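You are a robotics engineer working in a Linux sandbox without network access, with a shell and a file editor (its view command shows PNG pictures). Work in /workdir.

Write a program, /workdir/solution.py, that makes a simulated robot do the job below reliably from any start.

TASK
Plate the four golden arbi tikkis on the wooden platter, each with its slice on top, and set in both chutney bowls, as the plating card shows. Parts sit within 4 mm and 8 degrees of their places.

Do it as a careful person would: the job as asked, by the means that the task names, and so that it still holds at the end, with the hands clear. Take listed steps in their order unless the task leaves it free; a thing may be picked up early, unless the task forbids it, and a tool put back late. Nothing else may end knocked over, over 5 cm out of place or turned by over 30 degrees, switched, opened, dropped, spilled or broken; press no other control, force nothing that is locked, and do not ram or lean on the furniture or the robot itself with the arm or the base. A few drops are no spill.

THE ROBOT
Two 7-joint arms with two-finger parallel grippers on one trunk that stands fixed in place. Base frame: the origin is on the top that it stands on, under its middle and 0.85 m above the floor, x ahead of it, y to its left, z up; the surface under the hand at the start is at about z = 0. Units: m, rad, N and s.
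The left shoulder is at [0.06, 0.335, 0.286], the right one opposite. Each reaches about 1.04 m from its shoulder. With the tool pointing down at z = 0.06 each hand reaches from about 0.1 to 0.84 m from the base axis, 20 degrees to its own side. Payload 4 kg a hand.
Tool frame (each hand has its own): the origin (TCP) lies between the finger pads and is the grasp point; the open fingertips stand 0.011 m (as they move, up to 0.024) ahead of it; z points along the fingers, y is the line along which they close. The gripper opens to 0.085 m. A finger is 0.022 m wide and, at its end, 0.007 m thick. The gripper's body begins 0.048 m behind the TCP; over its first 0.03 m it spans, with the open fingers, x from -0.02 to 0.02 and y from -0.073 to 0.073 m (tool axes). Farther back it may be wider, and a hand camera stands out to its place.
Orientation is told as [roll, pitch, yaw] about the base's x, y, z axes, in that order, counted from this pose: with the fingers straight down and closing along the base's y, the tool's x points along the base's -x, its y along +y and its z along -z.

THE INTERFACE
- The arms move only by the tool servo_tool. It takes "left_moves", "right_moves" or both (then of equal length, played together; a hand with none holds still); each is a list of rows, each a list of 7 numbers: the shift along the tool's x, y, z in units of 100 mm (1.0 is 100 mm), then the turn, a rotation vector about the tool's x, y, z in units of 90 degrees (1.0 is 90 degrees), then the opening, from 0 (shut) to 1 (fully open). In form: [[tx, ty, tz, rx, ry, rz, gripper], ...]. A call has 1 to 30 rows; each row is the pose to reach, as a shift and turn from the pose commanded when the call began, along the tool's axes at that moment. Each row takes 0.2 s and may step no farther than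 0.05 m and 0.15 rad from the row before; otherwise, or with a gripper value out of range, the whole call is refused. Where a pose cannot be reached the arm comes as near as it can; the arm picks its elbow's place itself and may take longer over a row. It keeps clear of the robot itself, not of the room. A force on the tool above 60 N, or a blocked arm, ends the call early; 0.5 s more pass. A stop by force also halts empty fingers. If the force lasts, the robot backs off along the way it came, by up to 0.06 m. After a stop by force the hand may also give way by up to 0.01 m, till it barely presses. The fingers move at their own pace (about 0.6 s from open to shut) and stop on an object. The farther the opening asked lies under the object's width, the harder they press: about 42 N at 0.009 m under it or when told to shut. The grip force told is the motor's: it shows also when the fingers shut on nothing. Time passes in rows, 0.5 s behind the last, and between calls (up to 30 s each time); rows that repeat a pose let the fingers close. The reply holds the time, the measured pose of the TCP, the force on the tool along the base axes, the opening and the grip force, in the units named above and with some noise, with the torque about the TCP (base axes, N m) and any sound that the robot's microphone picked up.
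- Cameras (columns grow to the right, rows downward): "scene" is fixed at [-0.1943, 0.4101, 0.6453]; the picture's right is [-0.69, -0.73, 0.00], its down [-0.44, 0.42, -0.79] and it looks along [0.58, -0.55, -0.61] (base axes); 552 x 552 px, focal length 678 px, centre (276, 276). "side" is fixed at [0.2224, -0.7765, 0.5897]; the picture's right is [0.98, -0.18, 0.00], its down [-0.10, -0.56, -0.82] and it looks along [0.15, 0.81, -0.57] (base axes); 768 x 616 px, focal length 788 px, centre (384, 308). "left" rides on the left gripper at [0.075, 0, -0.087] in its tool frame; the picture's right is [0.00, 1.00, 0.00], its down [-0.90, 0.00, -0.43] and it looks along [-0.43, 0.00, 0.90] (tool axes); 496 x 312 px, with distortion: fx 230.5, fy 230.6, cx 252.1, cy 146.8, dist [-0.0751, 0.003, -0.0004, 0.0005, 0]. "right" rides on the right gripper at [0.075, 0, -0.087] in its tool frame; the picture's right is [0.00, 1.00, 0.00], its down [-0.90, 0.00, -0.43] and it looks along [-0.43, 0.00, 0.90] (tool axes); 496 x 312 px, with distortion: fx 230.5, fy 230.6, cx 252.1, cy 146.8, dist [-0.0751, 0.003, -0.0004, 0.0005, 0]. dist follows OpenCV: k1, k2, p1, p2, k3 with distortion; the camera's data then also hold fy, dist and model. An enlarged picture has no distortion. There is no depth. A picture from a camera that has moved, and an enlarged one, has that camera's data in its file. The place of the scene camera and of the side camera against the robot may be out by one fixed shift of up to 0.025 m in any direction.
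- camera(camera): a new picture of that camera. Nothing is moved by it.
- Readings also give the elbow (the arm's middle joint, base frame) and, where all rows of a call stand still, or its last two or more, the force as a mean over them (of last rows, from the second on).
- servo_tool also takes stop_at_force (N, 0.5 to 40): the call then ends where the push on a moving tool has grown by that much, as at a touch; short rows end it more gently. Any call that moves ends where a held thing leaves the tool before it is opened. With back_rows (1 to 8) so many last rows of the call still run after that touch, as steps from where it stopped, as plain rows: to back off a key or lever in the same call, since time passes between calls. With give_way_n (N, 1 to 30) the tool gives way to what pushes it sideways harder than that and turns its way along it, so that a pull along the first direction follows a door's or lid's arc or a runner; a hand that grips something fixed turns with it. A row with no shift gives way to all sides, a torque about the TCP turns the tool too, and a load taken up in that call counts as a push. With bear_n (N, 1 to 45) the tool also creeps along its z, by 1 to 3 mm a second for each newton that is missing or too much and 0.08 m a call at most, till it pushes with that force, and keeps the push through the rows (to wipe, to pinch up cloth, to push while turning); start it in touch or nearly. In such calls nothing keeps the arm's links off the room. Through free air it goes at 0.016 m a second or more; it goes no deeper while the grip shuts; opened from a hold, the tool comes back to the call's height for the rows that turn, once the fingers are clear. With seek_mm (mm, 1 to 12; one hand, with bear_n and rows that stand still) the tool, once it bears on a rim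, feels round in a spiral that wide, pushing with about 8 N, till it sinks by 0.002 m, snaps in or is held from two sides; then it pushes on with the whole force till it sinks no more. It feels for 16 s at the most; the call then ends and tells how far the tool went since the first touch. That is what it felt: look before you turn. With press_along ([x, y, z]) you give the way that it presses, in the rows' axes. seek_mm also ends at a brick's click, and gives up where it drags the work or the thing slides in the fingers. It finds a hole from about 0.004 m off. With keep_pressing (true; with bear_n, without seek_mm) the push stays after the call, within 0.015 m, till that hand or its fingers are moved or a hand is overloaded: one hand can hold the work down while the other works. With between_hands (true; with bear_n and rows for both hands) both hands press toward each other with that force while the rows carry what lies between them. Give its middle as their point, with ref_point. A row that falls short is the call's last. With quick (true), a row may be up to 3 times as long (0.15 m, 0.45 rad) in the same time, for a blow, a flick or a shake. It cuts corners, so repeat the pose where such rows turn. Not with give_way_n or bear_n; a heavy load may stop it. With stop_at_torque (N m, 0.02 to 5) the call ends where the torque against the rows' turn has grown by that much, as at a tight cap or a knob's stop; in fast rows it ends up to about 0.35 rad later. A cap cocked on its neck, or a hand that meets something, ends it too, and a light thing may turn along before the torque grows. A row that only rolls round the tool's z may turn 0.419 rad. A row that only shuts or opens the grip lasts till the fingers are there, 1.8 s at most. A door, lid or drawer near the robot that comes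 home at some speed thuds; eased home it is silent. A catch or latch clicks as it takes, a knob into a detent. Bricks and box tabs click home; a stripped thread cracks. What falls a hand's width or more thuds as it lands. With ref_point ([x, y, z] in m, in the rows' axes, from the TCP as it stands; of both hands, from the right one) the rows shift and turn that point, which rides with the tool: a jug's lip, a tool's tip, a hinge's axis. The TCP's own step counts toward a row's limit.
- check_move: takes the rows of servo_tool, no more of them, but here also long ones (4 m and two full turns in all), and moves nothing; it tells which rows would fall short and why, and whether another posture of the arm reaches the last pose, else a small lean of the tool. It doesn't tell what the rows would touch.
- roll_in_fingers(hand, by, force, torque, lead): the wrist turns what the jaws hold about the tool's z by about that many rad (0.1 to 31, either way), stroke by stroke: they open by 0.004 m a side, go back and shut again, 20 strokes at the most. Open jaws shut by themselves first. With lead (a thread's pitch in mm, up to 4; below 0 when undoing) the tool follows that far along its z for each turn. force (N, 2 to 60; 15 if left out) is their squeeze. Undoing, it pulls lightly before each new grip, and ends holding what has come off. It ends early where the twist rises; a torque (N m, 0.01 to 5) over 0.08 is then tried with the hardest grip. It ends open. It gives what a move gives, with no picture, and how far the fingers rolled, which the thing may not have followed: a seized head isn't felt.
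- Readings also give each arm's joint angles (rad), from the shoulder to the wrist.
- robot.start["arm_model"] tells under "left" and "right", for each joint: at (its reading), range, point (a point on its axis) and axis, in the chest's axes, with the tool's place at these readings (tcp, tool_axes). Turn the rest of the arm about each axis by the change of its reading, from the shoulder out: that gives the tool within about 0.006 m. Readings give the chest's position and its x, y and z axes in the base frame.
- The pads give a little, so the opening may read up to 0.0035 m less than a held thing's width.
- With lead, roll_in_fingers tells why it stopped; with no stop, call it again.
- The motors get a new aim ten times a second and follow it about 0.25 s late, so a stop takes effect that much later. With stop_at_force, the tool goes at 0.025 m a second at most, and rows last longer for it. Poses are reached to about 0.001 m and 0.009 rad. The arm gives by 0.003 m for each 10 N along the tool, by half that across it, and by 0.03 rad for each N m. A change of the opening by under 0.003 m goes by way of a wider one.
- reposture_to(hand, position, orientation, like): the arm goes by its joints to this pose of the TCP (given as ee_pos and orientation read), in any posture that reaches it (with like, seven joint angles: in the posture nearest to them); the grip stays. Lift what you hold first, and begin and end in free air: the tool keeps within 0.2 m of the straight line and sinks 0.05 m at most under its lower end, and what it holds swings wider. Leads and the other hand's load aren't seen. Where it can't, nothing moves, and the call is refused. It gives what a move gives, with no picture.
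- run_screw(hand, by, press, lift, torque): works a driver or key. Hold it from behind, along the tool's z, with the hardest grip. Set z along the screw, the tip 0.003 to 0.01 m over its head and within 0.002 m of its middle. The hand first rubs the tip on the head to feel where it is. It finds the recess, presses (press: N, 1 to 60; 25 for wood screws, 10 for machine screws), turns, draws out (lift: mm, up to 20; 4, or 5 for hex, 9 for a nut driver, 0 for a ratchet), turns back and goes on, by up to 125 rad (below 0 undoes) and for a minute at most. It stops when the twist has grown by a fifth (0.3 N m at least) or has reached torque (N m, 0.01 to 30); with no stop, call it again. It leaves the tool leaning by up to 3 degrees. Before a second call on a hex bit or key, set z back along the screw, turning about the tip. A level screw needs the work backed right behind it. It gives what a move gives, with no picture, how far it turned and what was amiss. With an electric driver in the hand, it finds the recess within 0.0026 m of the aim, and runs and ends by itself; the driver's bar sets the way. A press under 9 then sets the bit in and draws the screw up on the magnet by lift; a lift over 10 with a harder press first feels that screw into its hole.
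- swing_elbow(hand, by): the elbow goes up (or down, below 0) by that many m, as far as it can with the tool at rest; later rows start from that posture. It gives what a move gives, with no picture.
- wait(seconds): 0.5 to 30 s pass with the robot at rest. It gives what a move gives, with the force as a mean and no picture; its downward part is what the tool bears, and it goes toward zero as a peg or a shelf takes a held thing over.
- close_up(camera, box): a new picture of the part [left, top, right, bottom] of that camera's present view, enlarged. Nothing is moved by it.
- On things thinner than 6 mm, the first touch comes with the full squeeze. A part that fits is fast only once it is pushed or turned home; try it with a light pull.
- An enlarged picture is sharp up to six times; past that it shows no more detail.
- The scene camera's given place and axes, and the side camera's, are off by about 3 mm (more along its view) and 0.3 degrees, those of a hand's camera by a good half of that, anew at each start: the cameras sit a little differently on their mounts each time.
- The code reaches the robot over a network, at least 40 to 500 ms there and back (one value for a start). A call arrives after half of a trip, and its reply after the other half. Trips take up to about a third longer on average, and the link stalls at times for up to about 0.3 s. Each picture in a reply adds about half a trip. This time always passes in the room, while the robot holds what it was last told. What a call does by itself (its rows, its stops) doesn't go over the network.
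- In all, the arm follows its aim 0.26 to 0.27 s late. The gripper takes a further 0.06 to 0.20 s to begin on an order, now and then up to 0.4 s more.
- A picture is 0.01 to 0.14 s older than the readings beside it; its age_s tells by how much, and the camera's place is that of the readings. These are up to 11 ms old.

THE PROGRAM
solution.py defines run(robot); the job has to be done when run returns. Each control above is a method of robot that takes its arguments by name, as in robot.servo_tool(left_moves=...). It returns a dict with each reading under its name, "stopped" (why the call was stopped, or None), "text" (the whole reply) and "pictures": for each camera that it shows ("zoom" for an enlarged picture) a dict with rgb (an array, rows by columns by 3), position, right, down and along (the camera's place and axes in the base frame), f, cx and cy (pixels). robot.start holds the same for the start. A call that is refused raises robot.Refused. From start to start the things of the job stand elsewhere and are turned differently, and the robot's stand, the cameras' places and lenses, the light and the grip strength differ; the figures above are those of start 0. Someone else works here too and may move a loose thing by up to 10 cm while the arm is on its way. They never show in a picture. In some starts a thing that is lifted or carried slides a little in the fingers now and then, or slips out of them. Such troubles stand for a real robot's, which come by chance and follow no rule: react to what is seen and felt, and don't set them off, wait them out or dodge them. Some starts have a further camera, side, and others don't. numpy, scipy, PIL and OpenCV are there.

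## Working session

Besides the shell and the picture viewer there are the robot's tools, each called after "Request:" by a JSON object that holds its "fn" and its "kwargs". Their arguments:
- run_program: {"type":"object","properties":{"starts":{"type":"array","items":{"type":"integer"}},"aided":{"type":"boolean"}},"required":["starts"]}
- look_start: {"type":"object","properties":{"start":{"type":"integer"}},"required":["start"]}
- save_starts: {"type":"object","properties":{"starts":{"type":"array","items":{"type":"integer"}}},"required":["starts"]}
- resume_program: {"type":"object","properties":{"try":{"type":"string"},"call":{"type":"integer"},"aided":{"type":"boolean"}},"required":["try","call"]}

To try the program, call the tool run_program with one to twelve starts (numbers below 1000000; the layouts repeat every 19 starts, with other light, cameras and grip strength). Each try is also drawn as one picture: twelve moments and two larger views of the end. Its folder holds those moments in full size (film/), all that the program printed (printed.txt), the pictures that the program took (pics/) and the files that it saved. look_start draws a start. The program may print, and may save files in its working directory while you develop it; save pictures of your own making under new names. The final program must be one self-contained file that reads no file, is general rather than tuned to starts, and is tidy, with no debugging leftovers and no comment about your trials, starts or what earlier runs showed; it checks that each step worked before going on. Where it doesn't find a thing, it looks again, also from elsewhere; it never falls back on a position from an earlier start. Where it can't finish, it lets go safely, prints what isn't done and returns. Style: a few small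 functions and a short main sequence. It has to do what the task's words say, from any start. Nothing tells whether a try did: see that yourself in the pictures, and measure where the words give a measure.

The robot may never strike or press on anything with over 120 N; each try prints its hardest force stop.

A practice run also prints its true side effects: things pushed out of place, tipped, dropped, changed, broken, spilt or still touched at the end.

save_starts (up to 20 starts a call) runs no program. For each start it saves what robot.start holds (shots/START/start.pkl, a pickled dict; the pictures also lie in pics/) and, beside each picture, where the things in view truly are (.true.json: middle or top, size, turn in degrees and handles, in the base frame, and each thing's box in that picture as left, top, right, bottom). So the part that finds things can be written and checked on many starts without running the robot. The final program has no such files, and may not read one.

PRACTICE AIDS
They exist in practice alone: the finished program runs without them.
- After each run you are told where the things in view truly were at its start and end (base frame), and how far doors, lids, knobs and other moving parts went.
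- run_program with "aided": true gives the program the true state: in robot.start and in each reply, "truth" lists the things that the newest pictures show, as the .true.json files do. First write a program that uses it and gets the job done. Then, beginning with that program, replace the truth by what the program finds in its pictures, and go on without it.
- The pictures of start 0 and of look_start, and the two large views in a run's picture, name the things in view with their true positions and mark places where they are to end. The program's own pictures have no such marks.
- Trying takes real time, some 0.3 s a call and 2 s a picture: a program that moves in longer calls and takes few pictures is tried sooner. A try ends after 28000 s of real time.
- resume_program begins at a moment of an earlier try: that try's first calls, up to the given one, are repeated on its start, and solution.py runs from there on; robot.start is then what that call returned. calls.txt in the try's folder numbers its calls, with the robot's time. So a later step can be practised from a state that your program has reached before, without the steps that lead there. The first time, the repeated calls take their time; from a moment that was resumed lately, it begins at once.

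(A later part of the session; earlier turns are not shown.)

View /workdir/v/a.png

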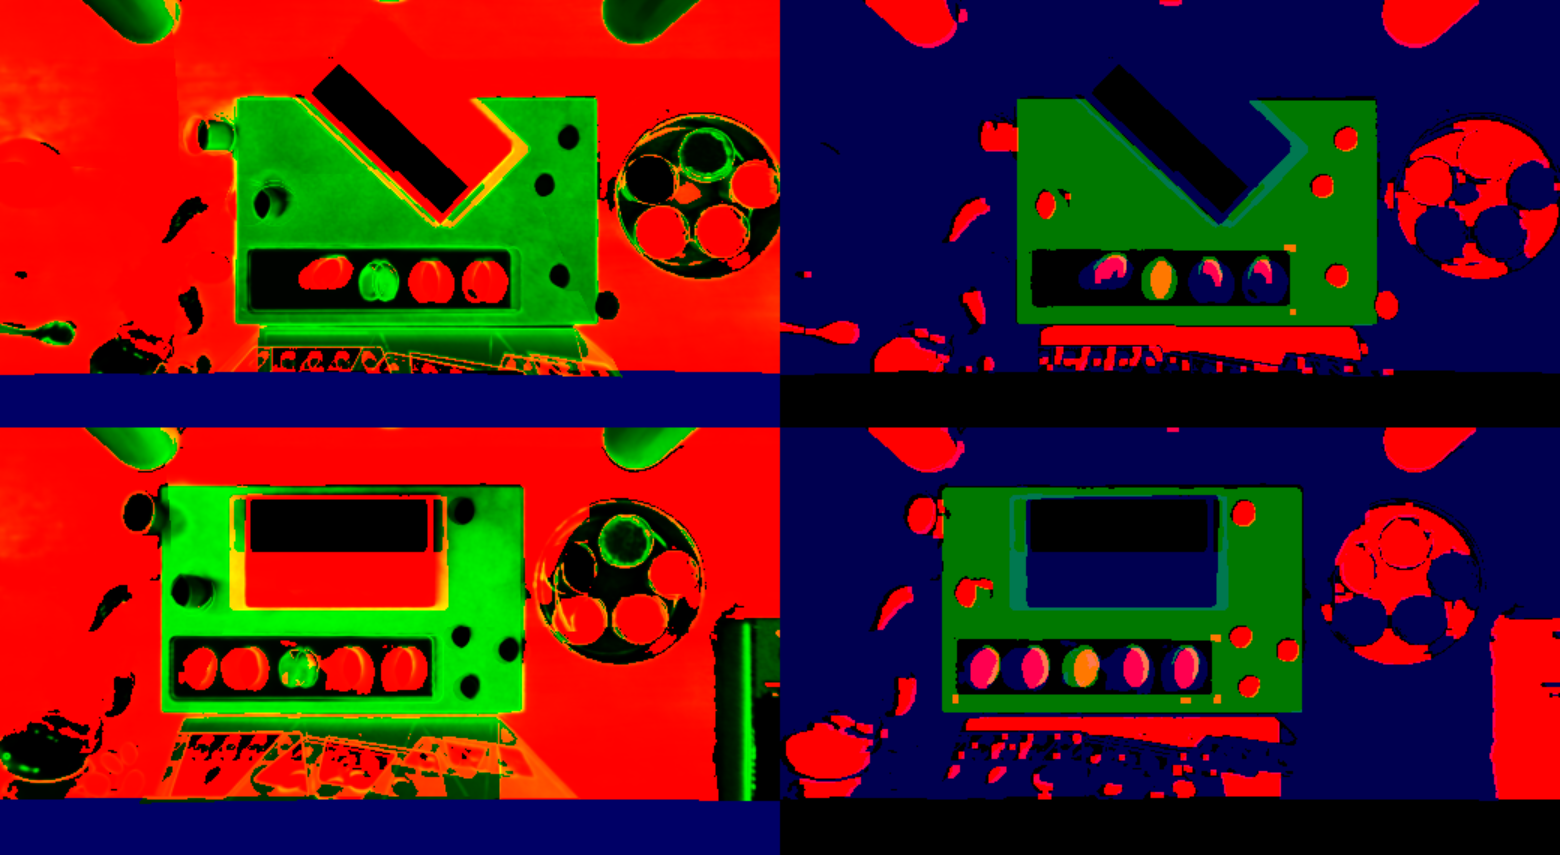

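Request:
{"fn": "run_program", "kwargs": {"starts": [1], "aided": true}}

```text
start 1: the program ran to its end; ended at 888 s after 531 calls; force stops 0; side effects: none; picture: runs/012_start1/film.png
truly, at the start (base frame, m): wooden platter middle [0.27, -0.065, 0.019], turned -90.0 degrees; golden tikki middle [0.42, 0.017, 0.022], turned -6.0 degrees; golden tikki middle [0.42, -0.049, 0.022], turned 7.0 degrees; golden tikki middle [0.42, -0.181, 0.022], turned 3.0 degrees; golden tikki middle [0.42, -0.247, 0.022], turned -8.0 degrees; cucumber slice middle [0.456, 0.237, 0.006], turned -67.0 degrees; onion slice middle [0.34, 0.096, 0.016], turned -75.0 degrees; cucumber slice middle [0.238, 0.153, 0.016], turned 180.0 degrees; onion slice middle [0.415, 0.12, 0.016], turned -90.0 degrees; mint chutney bowl middle [0.32, -0.255, 0.025], turned -90.0 degrees; tamarind chutney bowl middle [0.205, -0.3, 0.025], turned 151.0 degrees; plating card middle [0.583, -0.065, 0.133], turned -90.0 degrees; burnt tikki middle [0.42, -0.115, 0.022], turned -2.0 degrees; draining tray middle [0.42, -0.115, 0.014], turned -90.0 degrees; slate board middle [0.33, -0.065, 0.005], turned -90.0 degrees; coriander powder cup middle [0.357, 0.246, 0.018], turned -90.0 degrees
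truly, at the end (base frame, m): wooden platter middle [0.27, -0.065, 0.019], turned -90.0 degrees; golden tikki middle [0.238, -0.037, 0.036], turned 0.0 degrees; golden tikki middle [0.238, -0.154, 0.036], turned 0.0 degrees; golden tikki middle [0.236, 0.024, 0.036], turned -1.0 degrees; golden tikki middle [0.238, -0.095, 0.036], turned 0.0 degrees; cucumber slice middle [0.237, 0.023, 0.05], turned -102.0 degrees; onion slice middle [0.238, -0.036, 0.05], turned -105.0 degrees; cucumber slice middle [0.237, -0.092, 0.05], turned 164.0 degrees; onion slice middle [0.238, -0.154, 0.05], turned -137.0 degrees; mint chutney bowl middle [0.305, -0.02, 0.035], turned -75.0 degrees; tamarind chutney bowl middle [0.305, -0.11, 0.035], turned -150.0 degrees; hob's higher key middle [0.4, 0.475, 0.058], slid to -0.0 (shut 0.0, open 0.002); hob's lower key middle [0.4, 0.525, 0.058], slid to -0.0 (shut 0.0, open 0.002); enamelled steel kadai middle [0.574, 0.575, 0.104], turned -90.0 degrees; small black clay pot middle [0.51, -0.423, 0.042], turned -122.0 degrees; hob's power key middle [0.4, 0.675, 0.058], slid to -0.0 (shut 0.0, open 0.002)
truly, parts that move: hob's lower key slides from 0 (shut) to 2 (open) mm: -0 at the start, -0 to -0 on the way, -0 at the end; hob's higher key slides from 0 (shut) to 2 (open) mm: -0 at the start, -0 to -0 on the way, -0 at the end; hob's power key slides from 0 (shut) to 2 (open) mm: -0 at the start, -0 to -0 on the way, -0 at the end
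pick [ 0.  0. -0.] put [ 0.  0. -0.]
[756s #450]   pick fit [ 0.5 -0.3  0.1  0.   0.   0. ] 0.71
[765s #455]   creep free [0.9 1.3 0.4] F [-0.1 -0.6  0.7]
[766s #456]   grip 23.0 -> 25.7 13.1
[768s #458]   in hand [-1.8  0.4  0.5  0.  -0.   0. ] 0.76 | true cucumber  err [0.8 0.4 1.3] yaw -101.0 tilt 0
[777s #464]   creep touch [ 0.1 -0.1  0.7] F [-0.1 -0.1  0.5]
[778s #465]   grip 37.0 -> 37.2 0.0
[784s #471]   locate_platter fit [-0.   0.4 -0.2  0.   0.  -0. ] 0.7
[784s #471] inspect 8 good; cuc[-0.1  2.1 -0.7  0.   0.  -0. ]0.78 
[795s #476] measure onion slice [340.  96.  24.] [341.2  96.7  14.5   0.    0.    0. ] | true onion sli err [ 1.2  0.7 -1.5] yaw -75.0 tilt 0
[795s #477]   plan left grip [ 0.   0.  21.2  0.  -0.   0. ] cost 0.33 total 1.04 target 0 of 2 pick [30.  0. -0.] put [-0. -0. -0.]
[800s #479]   pick fit [0.  0.3 0.  0.  0.  0. ] 0.79
[809s #484]   creep free [ 0.4 -0.2  0.1] F [-0.8 -0.1  0.1]
[810s #485]   grip 23.0 -> 26.6 13.1
[813s #487]   in hand [-0.3  0.8  1.  -0.   0.  -0. ] 0.79 | true onion sli err [ 0.6  0.4 -0.2] yaw -105.0 tilt 0
[822s #493]   creep touch [0.4 0.9 0. ] F [-0.5  0.8  0.9]
[823s #494]   grip 37.0 -> 37.6 0.1
[830s #500]   locate_platter fit [ 0.1 -0.1  0.2  0.   0.   0. ] 0.7
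[830s #500] inspect 9 good; oni[ 0.3  0.1 -0.9  0.   0.   0. ]0.79 
[841s #505] measure onion slice [414. 118.  24.] [416.4 120.7  14.8   0.    0.    0. ] | true onion sli err [ 1.4  0.7 -1.2] yaw -90.0 tilt 0
[841s #506]   plan left grip [ 0.   0.  21.2  0.  -0.   0. ] cost 0.33 total 1.06 target 0 of 1 pick [30.  0. -0.] put [-15.  -0.  -0.]
[846s #508]   pick fit [-0.4  0.4 -0.   0.   0.   0. ] 0.79
[855s #513]   creep free [-0.2  0.4  0.6] F [ 0.  -0.4  0.1]
[856s #514]   grip 23.0 -> 26.5 13.0
[860s #516]   in hand [-0.8  0.8 -0.6  0.   0.   0. ] 0.71 | true onion sli err [0.5 1.1 0.8] yaw -138.0 tilt 0
[869s #522]   creep touch [-0.4 -0.1  0.9] F [-0.8  0.6  1.1]
[870s #523]   grip 37.0 -> 37.6 0.0
[877s #529]   locate_platter fit [-0.1 -0.2 -0.   0.   0.  -0. ] 0.67
[877s #529] inspect 10 good; min[-0.  -0.7 -0.3  0.   0.  -0. ]0.62 tam[-0.3 -0.2 -0.2  0.   0.  -0. ]0.60 tik[-1.1  0.5  0.2  0.   0.  -0.6]0.75 tik[ 0.7 -1.5  0.3  0.   0.   0.1]0.74 tik[ 0.5 -1.2  0.6  0.   0.   0.7]0.75 tik[ 0.8 -0.9  0.7  0.   0.  -0.3]0.75 cuc[-0.7 -0.2 -0.5  0.   0.  -0. ]0.78 cuc[-0.1  2.1 -0.4  0.   0.  -0. ]0.78 oni[ 0.4  0.  -0.7  0.   0.  -0. ]0.79 oni[ 0.7 -0.6 -0.3  0.   0.  -0. ]0.78 
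All parts are plated.
[888s #531] real 1228 cpu 92
```

```bash
cd /workdir; head -92 runs/012_start1/printed.txt | cut -c1-190
```

```text
[42s #21] mount [ 1.1 -2.1  2.   0.1  0.2  0.1]
[42s #21] survey left leaf [238.2 -64.8  28.    0.    0.   -0.1] slate [331.4 -64.9] tray [ 420.3 -115.3]
[53s #26]   locate_platter fit [-0.1  0.1 -0.   0.   0.   0. ] 0.73
[53s #26] inspect 0 good;  
[60s #31] measure mint bowl [ 320. -256.   24.] [ 321.  -254.7   24.7    0.     0.     0. ] | true mint chut err [ 1.   0.3 -0.3] yaw -90.0 tilt 0
[60s #32]   plan left grip [ 0.   0.  20.4  0.  -0.   0. ] cost 0.0 total 0.32 target 0 of 1 pick [105.   0.   0.] put [120.   0.   0.]
[65s #34]   pick fit [ 0.2 -0.4  0.1  0.   0.  -0. ] 0.65
[74s #39]   creep free [ 1.3  1.7 -1.4] F [-0.8  0.  -1.1]
[76s #40]   grip 47.0 -> 51.6 18.7
[78s #42]   in hand [-1.7 -0.9  0.3 -0.  -0.   0. ] 0.46 | true mint chut err [ 0.9 -0.3 -1.1] yaw -76.0 tilt 0
[89s #48]   creep touch [-0.3 -0.6 -0.5] F [-0.1  0.7  0.5]
[90s #49]   grip 61.0 -> 61.8 0.0
[98s #55]   locate_platter fit [ 0.  -0.1 -0.1  0.   0.   0. ] 0.73
[98s #55] inspect 1 good; min[ 0.2 -0.6 -0.2  0.   0.  -0. ]0.71 
[106s #60] measure tamarind bowl [ 202. -306.   24.] [ 206.  -300.1   24.2   -1.     0.7   -0.2] | true tamarind  err [ 1.  -0.1 -0.8] yaw 151.0 tilt 0
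[106s #61]   plan left grip [ 0.   0.  20.4  0.  -0.   0. ] cost 0.0 total 0.31 target 0 of 1 pick [239.8  -1.    0.7] put [255.  -0.   0.]
[111s #63]   pick fit [ 0.4 -0.3  0.  -0.   0.  -0. ] 0.64
[120s #68]   creep free [-0.3  1.4 -0.5] F [-0.1 -0.3  0.3]
[122s #69]   grip 47.0 -> 51.7 16.7
[124s #71]   in hand [ 1.3  0.8  0.4 -0.  -0.   0. ] 0.51 | true tamarind  err [ 1.4 -0.7 -0.4] yaw 166.0 tilt 2
[128s #73] STOPPED stopped in row 1 (left hand): the held thing left the tool; the commanded pose is now the measured one
[128s #73]   creep touch [-0.6  0.1 45.7] F [-0.3 -1.1  0.2]
[135s #78]   locate_platter fit [-0.1  0.2  0.1  0.   0.  -0. ] 0.73
Trying again: the tamarind bowl left the fingers.
[160s #90] survey left leaf [238.6 -65.   28.    0.    0.   -0. ] slate [331.4 -64.7] tray [ 420.8 -115. ]
[168s #95]   locate_platter fit [-0.3  0.5  0.1  0.   0.   0. ] 0.73
[168s #95] inspect 1 good; min[ 0.  -0.6 -0.3  0.   0.  -0. ]0.62 
[175s #100] measure tamarind bowl [ 310. -108.   24.] [ 307.4 -108.7   35.2    0.    -3.2   -0.6] | true tamarind  err [2.4 0.3 0.2] yaw -150.0 tilt 0
[175s #101]   plan left grip [ 0.   0.  20.4  0.  -0.   0. ] cost 0.0 total 0.08 target 0 of 1 pick [-0.6  0.  -3.2] put [-0. -0. -0.]
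[180s #103]   pick fit [-0.3  0.2 -0.1  0.  -0.  -0. ] 0.56
[189s #108]   creep free [ 0.6 -0.2  1.1] F [-0.4  0.4  0.1]
[190s #109]   grip 47.0 -> 51.4 16.2
[192s #111]   in hand [-0.8  0.4 -0.9 -0.   0.   0. ] 0.47 | true tamarind  err [2.  0.8 0.1] yaw -149.0 tilt 3
[202s #117]   creep touch [-0.8 -0.2  0.5] F [-0.2  0.1  0.6]
[211s #124]   locate_platter fit [-0.1 -0.2  0.1  0.   0.  -0. ] 0.73
[211s #124] inspect 2 good; tam[-0.3 -0.2 -0.2  0.   0.  -0. ]0.60 
[229s #128] reposture right [ 0.5  0.1 -0.   1.7  0.   1.3  1.6]
[235s #134]   check: right hand would fall short: row 4, 5, 6, 7 (row 4: joint 6, 7 at its end (1 is at the shoulder); short by 0.0
[235s #135]   check: right hand would fall short: row 4, 5, 6 (row 4: joint 6, 7 at its end (1 is at the shoulder); short by 0.001 
[235s #136]   check: right hand would fall short: row 4, 5, 6, 7 (row 4: joint 6, 7 at its end (1 is at the shoulder); short by 0.0
[235s #137]   check: right hand would fall short: row 4, 5 (row 4: joint 6, 7 at its end (1 is at the shoulder); short by 0.001 m a
[245s #142] mount [ 0.7 -0.1 -0.5  0.   0.1  0.1]
[257s #148]   locate_platter fit [-1.  -0.6  0.4  0.   0.   0. ] 0.73
[264s #153] measure tikki [ 424. -252.   24.] [ 420.1 -247.4   23.2    0.     0.    -7.1] | true golden ti err [ 0.1 -0.4  1.2] yaw -8.0 tilt 0
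[264s #154]   plan right grip [ 0.   0.  17.5  0.  -0.   0. ] cost 0.0 total 0.71 target 2 of 4 pick [-187.1    0.     0. ] put [-180.   -0.    0.]
[274s #157]   pick fit [ 0.8  0.5 -0.1  0.   0.  -0.6] 0.74
[283s #162]   creep free [-1.1 -0.2  0.2] F [-0.4 -0.9 -0.8]
[284s #163]   grip 30.0 -> 34.5 17.2
[287s #165]   in hand [-2.8  0.6  0.9  0.   0.  -2.4] 0.73 | true golden ti err [ 0.8 -1.1  2.8] yaw -1.0 tilt 2
[297s #171]   creep touch [-1.  -0.9  2. ] F [-0.1  0.5  0. ]
[298s #172]   grip 44.0 -> 44.3 0.1
[310s #179]   locate_platter fit [-0.1 -0.   0.2  0.   0.  -0. ] 0.72
[310s #179] inspect 2 good; min[-0.2 -0.6 -0.2  0.   0.   0. ]0.61 tam[-0.5 -0.   0.2  0.   0.   0. ]0.61 tik[-2.2 -0.8  0.6  0.   0.   1.6]0.80 STRAY
[317s #184] measure tikki [234.9 -95.7  42.4] [234.9 -95.4  37.9   0.    0.    1.5] | true golden ti err [-0.1 -0.4  1.9] yaw 1.0 tilt 0
[317s #185]   plan right grip [ 0.   0.  17.5  0.  -0.   0. ] cost 0.0 total 0.23 target 2 of 4 pick [ 1.5  0.  -0. ] put [ 0.  0. -0.]
[322s #187]   pick fit [-0.1  0.2  0.1  0.   0.  -0.2] 0.81
[330s #192]   creep free [0.  0.3 0.7] F [-1.   0.3  0.7]
[332s #193]   grip 30.0 -> 34.5 16.6
[333s #195]   in hand [-1.1 -0.2  0.2 -0.  -0.  -0.3] 0.75 | true golden ti err [-1.2  0.2  3.6] yaw 0.0 tilt 1
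[343s #201]   creep touch [-0.7 -0.6  2.2] F [ 0.  -0.1  0.2]
[344s #202]   grip 44.0 -> 44.3 0.1
[351s #208]   locate_platter fit [ 0.   0.  -0.2  0.   0.  -0. ] 0.72
[351s #208] inspect 3 good; tik[ 0.5 -0.9  0.4  0.   0.   1. ]0.79 
[360s #213] measure tikki [414.  20.  24.] [420.1  16.8  23.3   0.    0.   -6.1] | true golden ti err [ 0.1 -0.2  1.3] yaw -6.0 tilt 0
[360s #214]   plan right grip [ 0.   0.  17.5  0.  -0.   0. ] cost 0.0 total 0.55 target 1 of 3 pick [-6.1 -0.  -0. ] put [-0. -0. -0.]
[364s #216]   pick fit [ 0.   0.2 -0.1  0.   0.  -0.5] 0.73
[374s #221]   creep free [ 0.4 -1.1  0.4] F [-0.2  0.2 -1.2]
[375s #222]   grip 30.0 -> 34.9 19.1
[378s #224]   in hand [-1.2 -0.1  1.1  0.   0.   0.6] 0.76 | true golden ti err [-0.6  0.   2. ] yaw 1.0 tilt 1
[387s #230]   creep touch [0.4 0.1 2.3] F [0.1 0.4 0.1]
[388s #231]   grip 44.0 -> 44.4 0.0
[395s #237]   locate_platter fit [-0.1  0.   0.1  0.   0.   0. ] 0.72
[395s #237] inspect 4 good; tik[ 0.5 -0.9  0.6  0.   0.   1. ]0.79 
[403s #242] measure tikki [ 430. -180.   24.] [ 420.  -181.4   23.6    0.     0.     3.4] | true golden ti err [ 0.  -0.4  1.6] yaw 3.0 tilt 0
[403s #243]   plan right grip [ 0.   0.  17.5  0.  -0.   0. ] cost 0.0 total 0.72 target 0 of 2 pick [-176.6   -0.     0. ] put [-180.   -0.    0.]
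[413s #246]   pick fit [ 0.5  0.4 -0.1  0.   0.  -0. ] 0.73
[422s #251]   creep free [ 1.2  0.1 -1.5] F [ 0.3 -0.4 -0.2]
[423s #252]   grip 30.0 -> 34.6 19.3
[426s #254]   in hand [0.8 1.1 1.5 0.  0.  0. ] 0.74 | true golden ti err [-0.2 -0.9  1.6] yaw 0.0 tilt 1
[436s #260]   creep touch [-0.7 -0.2  1.3] F [-0.1  0.1 -0.9]
[438s #261]   grip 44.0 -> 44.5 0.1
[450s #268]   locate_platter fit [-0.  -0.1  0.   0.   0.   0. ] 0.72
[450s #268] inspect 5 good; tik[ 0.5 -0.9  0.5  0.   0.   0.8]0.79 
[465s #274] measure tikki [418. -54.  24.] [420.9 -48.4  22.9   0.    0.    6.5] | true golden ti err [0.9 0.6 0.9] yaw 7.0 tilt 0
[465s #275]   plan left grip [ 0.   0.  17.5  0.  -0.   0. ] cost 0.0 total 0.66 target 0 of 1 pick [ 6.5  0.  -0. ] put [ 0.  0. -0.]
[473s #277]   pick fit [ 0.6  0.1  0.   0.   0.  -0.7] 0.72
[482s #282]   creep free [-0.1 -0.2  1.2] F [-0.4 -0.8 -1.1]
[484s #283]   grip 30.0 -> 34.1 19.1
[487s #285]   in hand [-2.   0.7 -0.7 -0.   0.   5.5] 0.72 | true golden ti err [-0.7  0.7  3.5] yaw 7.0 tilt 0
[496s #291]   creep touch [-0.4 -0.9  2.5] F [ 0.  -0.1  1.4]
[498s #292]   grip 44.0 -> 44.5 0.0
[505s #298]   locate_platter fit [ 1.   1.  -0.3  0.   0.  -0. ] 0.72
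```

View /workdir/runs/012_start1/film.png

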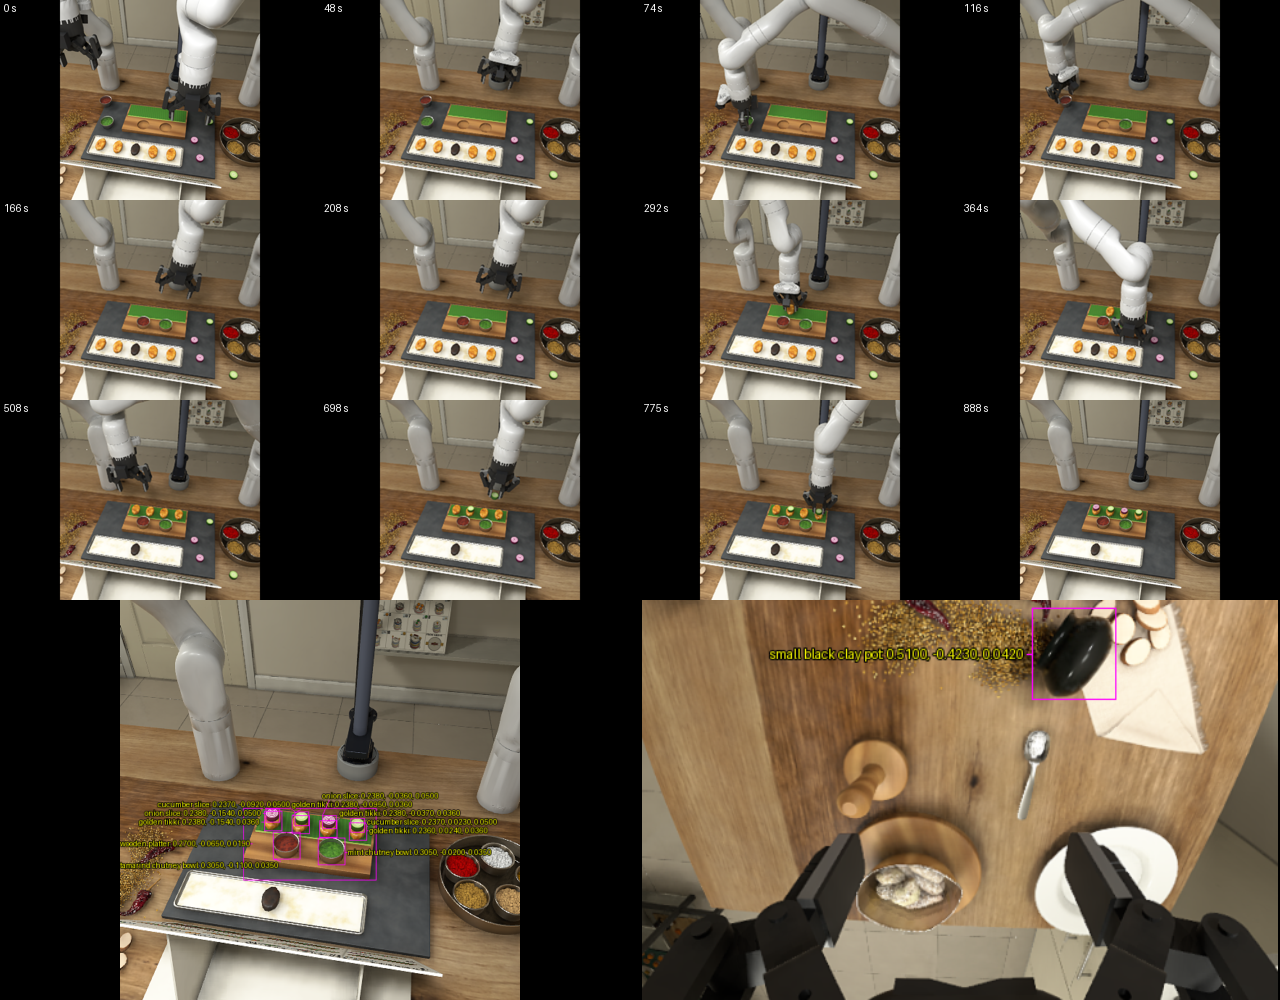

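```bash
cd /workdir/dev; ls; cat build.sh; cat p1_see.py
```

```text
base.py
build.sh
clean.py
collect0.py
collect1_body.py
colstat.py
data.py
ev_col.py
ev_det.py
ev_fit.py
ev_mount.py
ev_part.py
ev_shape.py
ev_sl.py
ev_surv.py
ev_tune.py
mont.py
mot0.py
mounts.pkl
p1_see.py
p2_move.py
p3_job.py
p9_log.py
#!/bin/bash
cd /workdir/dev
cat p1_see.py p2_move.py p3_job.py > clean.py
if [ "$1" = clean ]; then cp clean.py ../solution.py; else cat clean.py p9_log.py > ../solution.py; fi
python3 -c "import sys; sys.path.insert(0,'/workdir'); sys.dont_write_bytecode=True; import solution" && wc -l clean.py
"""Plates the arbi tikkis, their slices and the two chutney bowls as the plating card shows."""
from dataclasses import dataclass
from itertools import product

import cv2
import numpy as np
from numpy.linalg import inv, norm
from scipy.spatial.transform import Rotation


class Trouble(Exception):
    """A step did not work out; the hand is empty again."""


class OutOfReach(Trouble):
    """This hand has no way to do the step."""


# ---------------------------------------------------------------- the things and the plating card

@dataclass(frozen=True)
class Kind:
    """A sort of thing: half sizes, outline, the log-RGB mix that drops across the outline, and its colour."""
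    name: str
    half: tuple
    outline: str
    contrast: tuple
    colour: tuple
    colour_spread: tuple


TIKKI = Kind("tikki", (0.0255, 0.0175, 0.008), "patty", (1.5, 0, -1), (5.27, 0.27, -0.53), (0.35, 0.24, 0.35))
CUCUMBER = Kind("cucumber slice", (0.014, 0.014, 0.0055), "face", (0, 0.5, 0.5), (5.5, -0.1, -0.36), (0.3, 0.09, 0.22))
ONION = Kind("onion slice", (0.014, 0.014, 0.0055), "face", (0, 0.5, 0.5), (5.1, 0.3, 0.14), (0.6, 0.25, 0.12))
MINT = Kind("mint bowl", (0.026, 0.026, 0.015), "rim", (0, 0, 1), (5.0, -0.3, -0.62), (0.35, 0.13, 0.25))
TAMARIND = Kind("tamarind bowl", (0.026, 0.026, 0.015), "rim", (0, 0, 1), (4.3, 0.66, -0.15), (0.55, 0.28, 0.14))
LEAF = Kind("leaf", (0.033, 0.120, 0.0), "rectangle", (-1.5, 1.5, 0), (5.1, -0.43, -0.72), (0.4, 0.2, 0.35))
SLATE = Kind("slate", (0.15, 0.24, 0.005), "rectangle", (-2, 0, 1.5), (4.55, 0.03, -0.03), (0.35, 0.12, 0.12))
TRAY = Kind("tray", (0.0425, 0.175, 0.004), "rectangle", (0, 1, 0), (5.5, 0.03, -0.05), (0.3, 0.15, 0.2))


@dataclass(frozen=True)
class Place:
    """Where a part's middle belongs, from the leaf's middle: x toward the bowls, y to the left, z up."""
    kind: Kind
    at: tuple


ROW = (0.0885, 0.0295, -0.0295, -0.0885)
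PLACES = (Place(MINT, (0.068, 0.045, 0.007)), Place(TAMARIND, (0.068, -0.045, 0.007)),
          *(Place(TIKKI, (0, y, 0.008)) for y in ROW),
          *(Place(CUCUMBER, (0, y, 0.0215)) for y in ROW[0::2]),
          *(Place(ONION, (0, y, 0.0215)) for y in ROW[1::2]))

LEAF_HEIGHT = 0.028
PART_HEIGHT = 0.024  # about where the tops of loose parts are
FINGER_ROW = 176  # the fingers cover a hand's picture from this row down
CELL = 0.002
GRID = np.stack(np.meshgrid(np.arange(0.05, 0.62, CELL), np.arange(-0.52, 0.52, CELL), indexing="ij"), -1)


# ---------------------------------------------------------------- geometry

def pose(position=(0, 0, 0), turn=(0, 0, 0)):
    """The 4x4 pose (or a stack of them) with this position and rotation vector."""
    position, turn = np.broadcast_arrays(np.asarray(position, float), np.asarray(turn, float))
    result = np.zeros(position.shape[:-1] + (4, 4))
    result[..., :3, :3] = Rotation.from_rotvec(turn.reshape(-1, 3).copy()).as_matrix().reshape(turn.shape + (3,))
    result[..., :3, 3], result[..., 3, 3] = position, 1
    return result


def about(axis, angle):
    return pose(turn=np.multiply.outer(angle, np.eye(3)["xyz".index(axis)]))


def apply(frame, points):
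    return np.asarray(points) @ frame[..., :3, :3].swapaxes(-1, -2) + frame[..., None, :3, 3]


def angle_between(first, second):
    return np.arccos(np.clip(((first[..., :3, :3] * second[..., :3, :3]).sum((-1, -2)) - 1) / 2, -1, 1))


def unit(vectors):
    return vectors / (norm(vectors, axis=-1, keepdims=True) + 1e-12)


def circle(count):
    angles = np.linspace(0, 2 * np.pi, count, endpoint=False)
    return np.stack([np.cos(angles), np.sin(angles), 0 * angles], -1)


def grid_at(height):
    return np.dstack([GRID, np.full(GRID.shape[:2], height)])


def best_cell(scores):
    return GRID[np.unravel_index(scores.argmax(), scores.shape)]


@dataclass
class Solid:
    """An upright prism in its own frame: a box whose corners may be rounded, up to a cylinder."""
    frame: np.ndarray
    half: tuple
    rounding: float = 0.0

    def distance(self, points):
        local = np.abs(apply(inv(self.frame), points)) - self.half
        side = local[..., :2] + self.rounding
        flat = norm(np.maximum(side, 0), axis=-1) + np.minimum(side.max(-1), 0) - self.rounding
        both = np.stack([flat, local[..., 2]], -1)
        return norm(np.maximum(both, 0), axis=-1) + np.minimum(both.max(-1), 0)

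    def under(self, points, margin=0.0):
        return (np.abs(apply(inv(self.frame), points)[..., :2]) < np.add(self.half[:2], margin)).all(-1)


# ---------------------------------------------------------------- measuring in pictures

class View:
    """A hand camera's picture with the camera's pose and lens."""

    def __init__(self, picture):
        self.pose = pose(picture["position"])
        self.pose[:3, :3] = np.stack([picture["right"], picture["down"], picture["along"]], 1)
        self.focal = np.array([picture["f"], picture.get("fy", picture["f"])])
        self.centre = np.array([picture["cx"], picture["cy"]])
        self.radial = picture.get("dist", (0, 0))[:2]
        self.log = np.log(picture["rgb"].astype(np.float32) + 8)

    def pixels(self, local):
        flat = np.clip(local[..., :2] / np.maximum(local[..., 2:], 1e-3), -1.6, 1.6)
        square = (flat ** 2).sum(-1, keepdims=True)
        return self.centre + self.focal * flat * (1 + square * (self.radial[0] + square * self.radial[1]))

    def sample(self, image, local):
        """The image's values at rows of points in the camera's frame; NaN outside of it."""
        return cv2.remap(image, self.pixels(local).astype(np.float32), None, cv2.INTER_LINEAR, borderValue=[np.nan] * 3)

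    def colours(self, points):
        """Log green, log red over green and log blue over green at rows of points in the base frame."""
        image = cv2.GaussianBlur(self.log, None, 0.003 * self.focal[0])
        red, green, blue = np.moveaxis(self.sample(image, apply(inv(self.pose), points)), -1, 0)
        return np.stack([green, red - green, blue - green], -1)


def likeness(kind, colours):
    misfit = (colours - np.float32(kind.colour)) / np.float32(kind.colour_spread)
    return np.nan_to_num(np.exp(-0.5 * (misfit ** 2).sum(-1)))


def is_wood(colours):
    green, red, blue = np.moveaxis(colours, -1, 0)
    return (red > 0) & (red < 0.12 - 1.2 * blue) & (red - blue > np.where(green > 4.3, 0.2, 0.6))


def outline(kind, eye, gap):
    """Pairs of points on the bright and the dark side of a thing's outline, as seen from `eye` in its own frame."""
    normals, top = circle(48), np.array([0, 0, kind.half[2]])
    if kind.outline == "rim":
        rim = np.tile(top + 0.0248 * normals, (2, 1))
        return rim, rim + (gap + 0.0012) * np.r_[normals, -normals]
    if kind.outline == "face":
        points = top + 0.0128 * normals
    elif kind.outline == "patty":
        across = unit(np.cross(eye, [1, 0, 0]))
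        normals = normals[:, :1] * across + normals[:, 1:2] * unit(np.cross(eye, across))
        edge = np.array([0.009, 0.006, 0.008])
        points = sum(half * unit(half * normals) for half in (edge, kind.half - edge))
    else:
        normals = np.repeat(circle(4), 24, 0)
        along = np.cross([0, 0, 1], normals) * np.tile(np.linspace(-0.92, 0.92, 24), 4)[:, None]
        points = top + (normals + along) * kind.half
    return points - gap * normals, points + gap * normals


def edge_support(kind, view, frames, gap):
    """How well the picture shows the thing's outline at each of its poses in the camera's frame, up to 1."""
    eye = inv(frames[0])[:3, 3]
    image = cv2.GaussianBlur(view.log @ np.float32(kind.contrast), None, 0.7 * gap * view.focal[0] / norm(eye))
    bright, dark = (view.sample(image, apply(frames, side)) for side in outline(kind, eye, gap))
    step = np.nan_to_num(bright - dark)
    return (step / (np.abs(step) + 0.25)).mean(-1)


def maximise(score, spread, rounds):
    """Cross-entropy search for the offsets that score best, from a coarse edge scale to a fine one."""
    random, mean, scatter = np.random.default_rng(0), np.zeros(len(spread)), np.eye(len(spread))
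    for gap in np.geomspace(0.003, 0.0006, rounds):
        tries = np.vstack([mean, random.multivariate_normal(mean, scatter, 300)])
        best = tries[np.argsort(score(tries * spread, gap) - 0.002 * (tries ** 2).sum(1))[-30:]]
        scatter = 0.3 * scatter + 0.7 * (best - mean).T @ (best - mean) / len(best)
        mean = best.mean(0)
    return mean * spread


def fit(kind, views, guess, shift, tilt=0.0, yaw=0.0):
    """The pose near `guess`, within about these spreads in its own axes, whose outline fits best; and its support."""
    def score(offsets, gap):
        frames = guess @ pose(offsets[:, :3], offsets[:, 3:])
        return np.mean([edge_support(kind, view, inv(view.pose) @ frames, gap) for view in views], 0)

    is_round = kind.half[0] == kind.half[1]
    offset = maximise(score, np.array([*shift, tilt, tilt, 0 if is_round else yaw]), 20)
    return guess @ pose(offset[:3], offset[3:]), score(offset[None], 0.001)[0]


def refit(kind, views, guess, shift):
    """As fit, for a part expected as `guess`: a tilt or a larger shift counts only where the pictures insist."""
    near, far = fit(kind, views, guess, shift, 0, 0.1), fit(kind, views, guess, (0.004,) * 3, 0.2, 0.15)
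    return far if far[1] > near[1] + 0.04 else near


def fit_mount(views, leaf):
    """How a camera sits off its stated mount, from views of the leaf from opposite sides."""
    def score(offsets, gap):
        frames, mounts = leaf @ pose(offsets[:, :3], offsets[:, 3:6]), pose(offsets[:, 6:9], offsets[:, 9:])
        return np.mean([edge_support(LEAF, view, inv(view.pose @ mounts) @ frames, gap) for view in views], 0)

    offset = maximise(score, np.repeat([0.005, 0.003, 0.003, 0.03, 0.004, 0.007], [2, 1, 2, 1, 3, 3]), 50)
    return pose(offset[6:9], offset[9:])


# ---------------------------------------------------------------- finding things

def find_rectangle(kind, views, height, yaws=(0.0,)):
    """The pose of a flat rectangular thing whose middle lies at this height: first by colour, then by its edges."""
    like = np.max([likeness(kind, view.colours(grid_at(height))) for view in views], 0)
    span = np.arange(-0.28, 0.2801, CELL)
    cells = np.stack(np.meshgrid(span, span, [0], indexing="ij"), -1)[:, :, 0]
    scores = np.array([cv2.filter2D(like, -1, np.float32(2 * shape.under(cells)) - shape.under(cells, 0.025))
                       for shape in (Solid(about("z", yaw), kind.half) for yaw in yaws)])
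    best = scores.max((1, 2)).argmax()
    guess = pose([*best_cell(scores[best]), height], [0, 0, yaws[best]])
    if like[Solid(guess, kind.half).under(grid_at(height))].mean() < 0.15:
        raise Trouble(f"the {kind.name} was not seen")
    guesses = guess @ pose(np.outer(np.linspace(-0.5, 0.5, 51), [kind.half[0], 0, 0]))
    guess = guesses[sum(edge_support(kind, view, inv(view.pose) @ guesses, 0.003) for view in views).argmax()]
    return fit(kind, views, guess, (0.004, 0.004, 0), 0, 0.04 if len(yaws) > 1 else 0.005)[0]


def find_leaf(views):
    """The leaf's pose, with x pointing to its pale stem, beyond which the bowls stand."""
    def stem_brightness(frame):
        line = apply(frame, np.linspace([LEAF.half[0] - 0.003, -0.1, 0], [LEAF.half[0] - 0.003, 0.1, 0], 50))
        return np.nanmean([view.colours(line[None])[..., 0] for view in views])

    leaf = find_rectangle(LEAF, views, LEAF_HEIGHT, np.arange(0, np.pi, 0.08))
    return max(leaf, leaf @ about("z", np.pi), key=stem_brightness)


def spots(kind, colours):
    """For each cell of GRID, how much it looks like the middle of such a part: right colour, an edge all round."""
    def shifted(image, way):
        return np.roll(image, np.rint(way[:2] / CELL).astype(int), (0, 1))

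    like, inner, outer = likeness(kind, colours), 0.6 * kind.half[1], kind.half[1] + 0.007
    steps = [norm((shifted(colours, inner * way) - shifted(colours, outer * way)) * np.float32([2, 3, 3]), axis=-1)
             for way in circle(12)]
    edge = np.nan_to_num(np.minimum(steps, 1), nan=0.4).mean(0)
    return cv2.GaussianBlur(np.mean([shifted(like, inner * way) for way in circle(12)], 0) * edge ** 2, None, 1)


def triangulate(kind, views, near):
    """The point at which the views agree on the middle of a part's top, within a few centimetres of `near`."""
    matrix, vector = 0.002 * np.eye(3), 0.002 * near
    for view in views:
        scores = spots(kind, view.colours(grid_at(near[2]))) * (norm(GRID - near[:2], axis=-1) < 0.03)
        way = unit(np.r_[best_cell(scores), near[2]] - view.pose[:3, 3])
        across = np.eye(3) - np.outer(way, way)
        matrix, vector = matrix + across, vector + across @ view.pose[:3, 3]
    return np.linalg.solve(matrix, vector)


def measure(kind, views, near, floors):
    """The pose of such a part near this point, or None; it counts as tilted more readily on the edge of a floor."""
    def best(turns, tilt):
        return max((fit(kind, views, pose(middle, turn), (0.003, 0.003, 0.004), tilt, 0.4) for turn in turns),
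                   key=lambda found: found[1])

    middle = triangulate(kind, views, near) - [0, 0, 0.005]
    yaws = [(0, 0, yaw) for yaw in ((0, 1.05, 2.1) if kind is TIKKI else (0,))]
    level, tilted = best(yaws, 0), best(yaws if kind is TIKKI else 0.4 * circle(5), 0.25)
    footprint = apply(tilted[0], 0.85 * circle(16) * kind.half)
    on_edge = any(0 < floor.under(footprint).mean() < 1 for floor in floors)
    part, support = tilted if tilted[1] > level[1] + (0.003 if on_edge else 0.025) else level
    top = apply(part, 0.5 * circle(16) * kind.half + [0, 0, 0.005])
    colours = np.array([view.colours(top[None]) for view in views])
    looks_like = max((place.kind for place in PLACES), key=lambda other: likeness(other, colours).mean())
    return part if support > 0.48 and looks_like is kind else None
```

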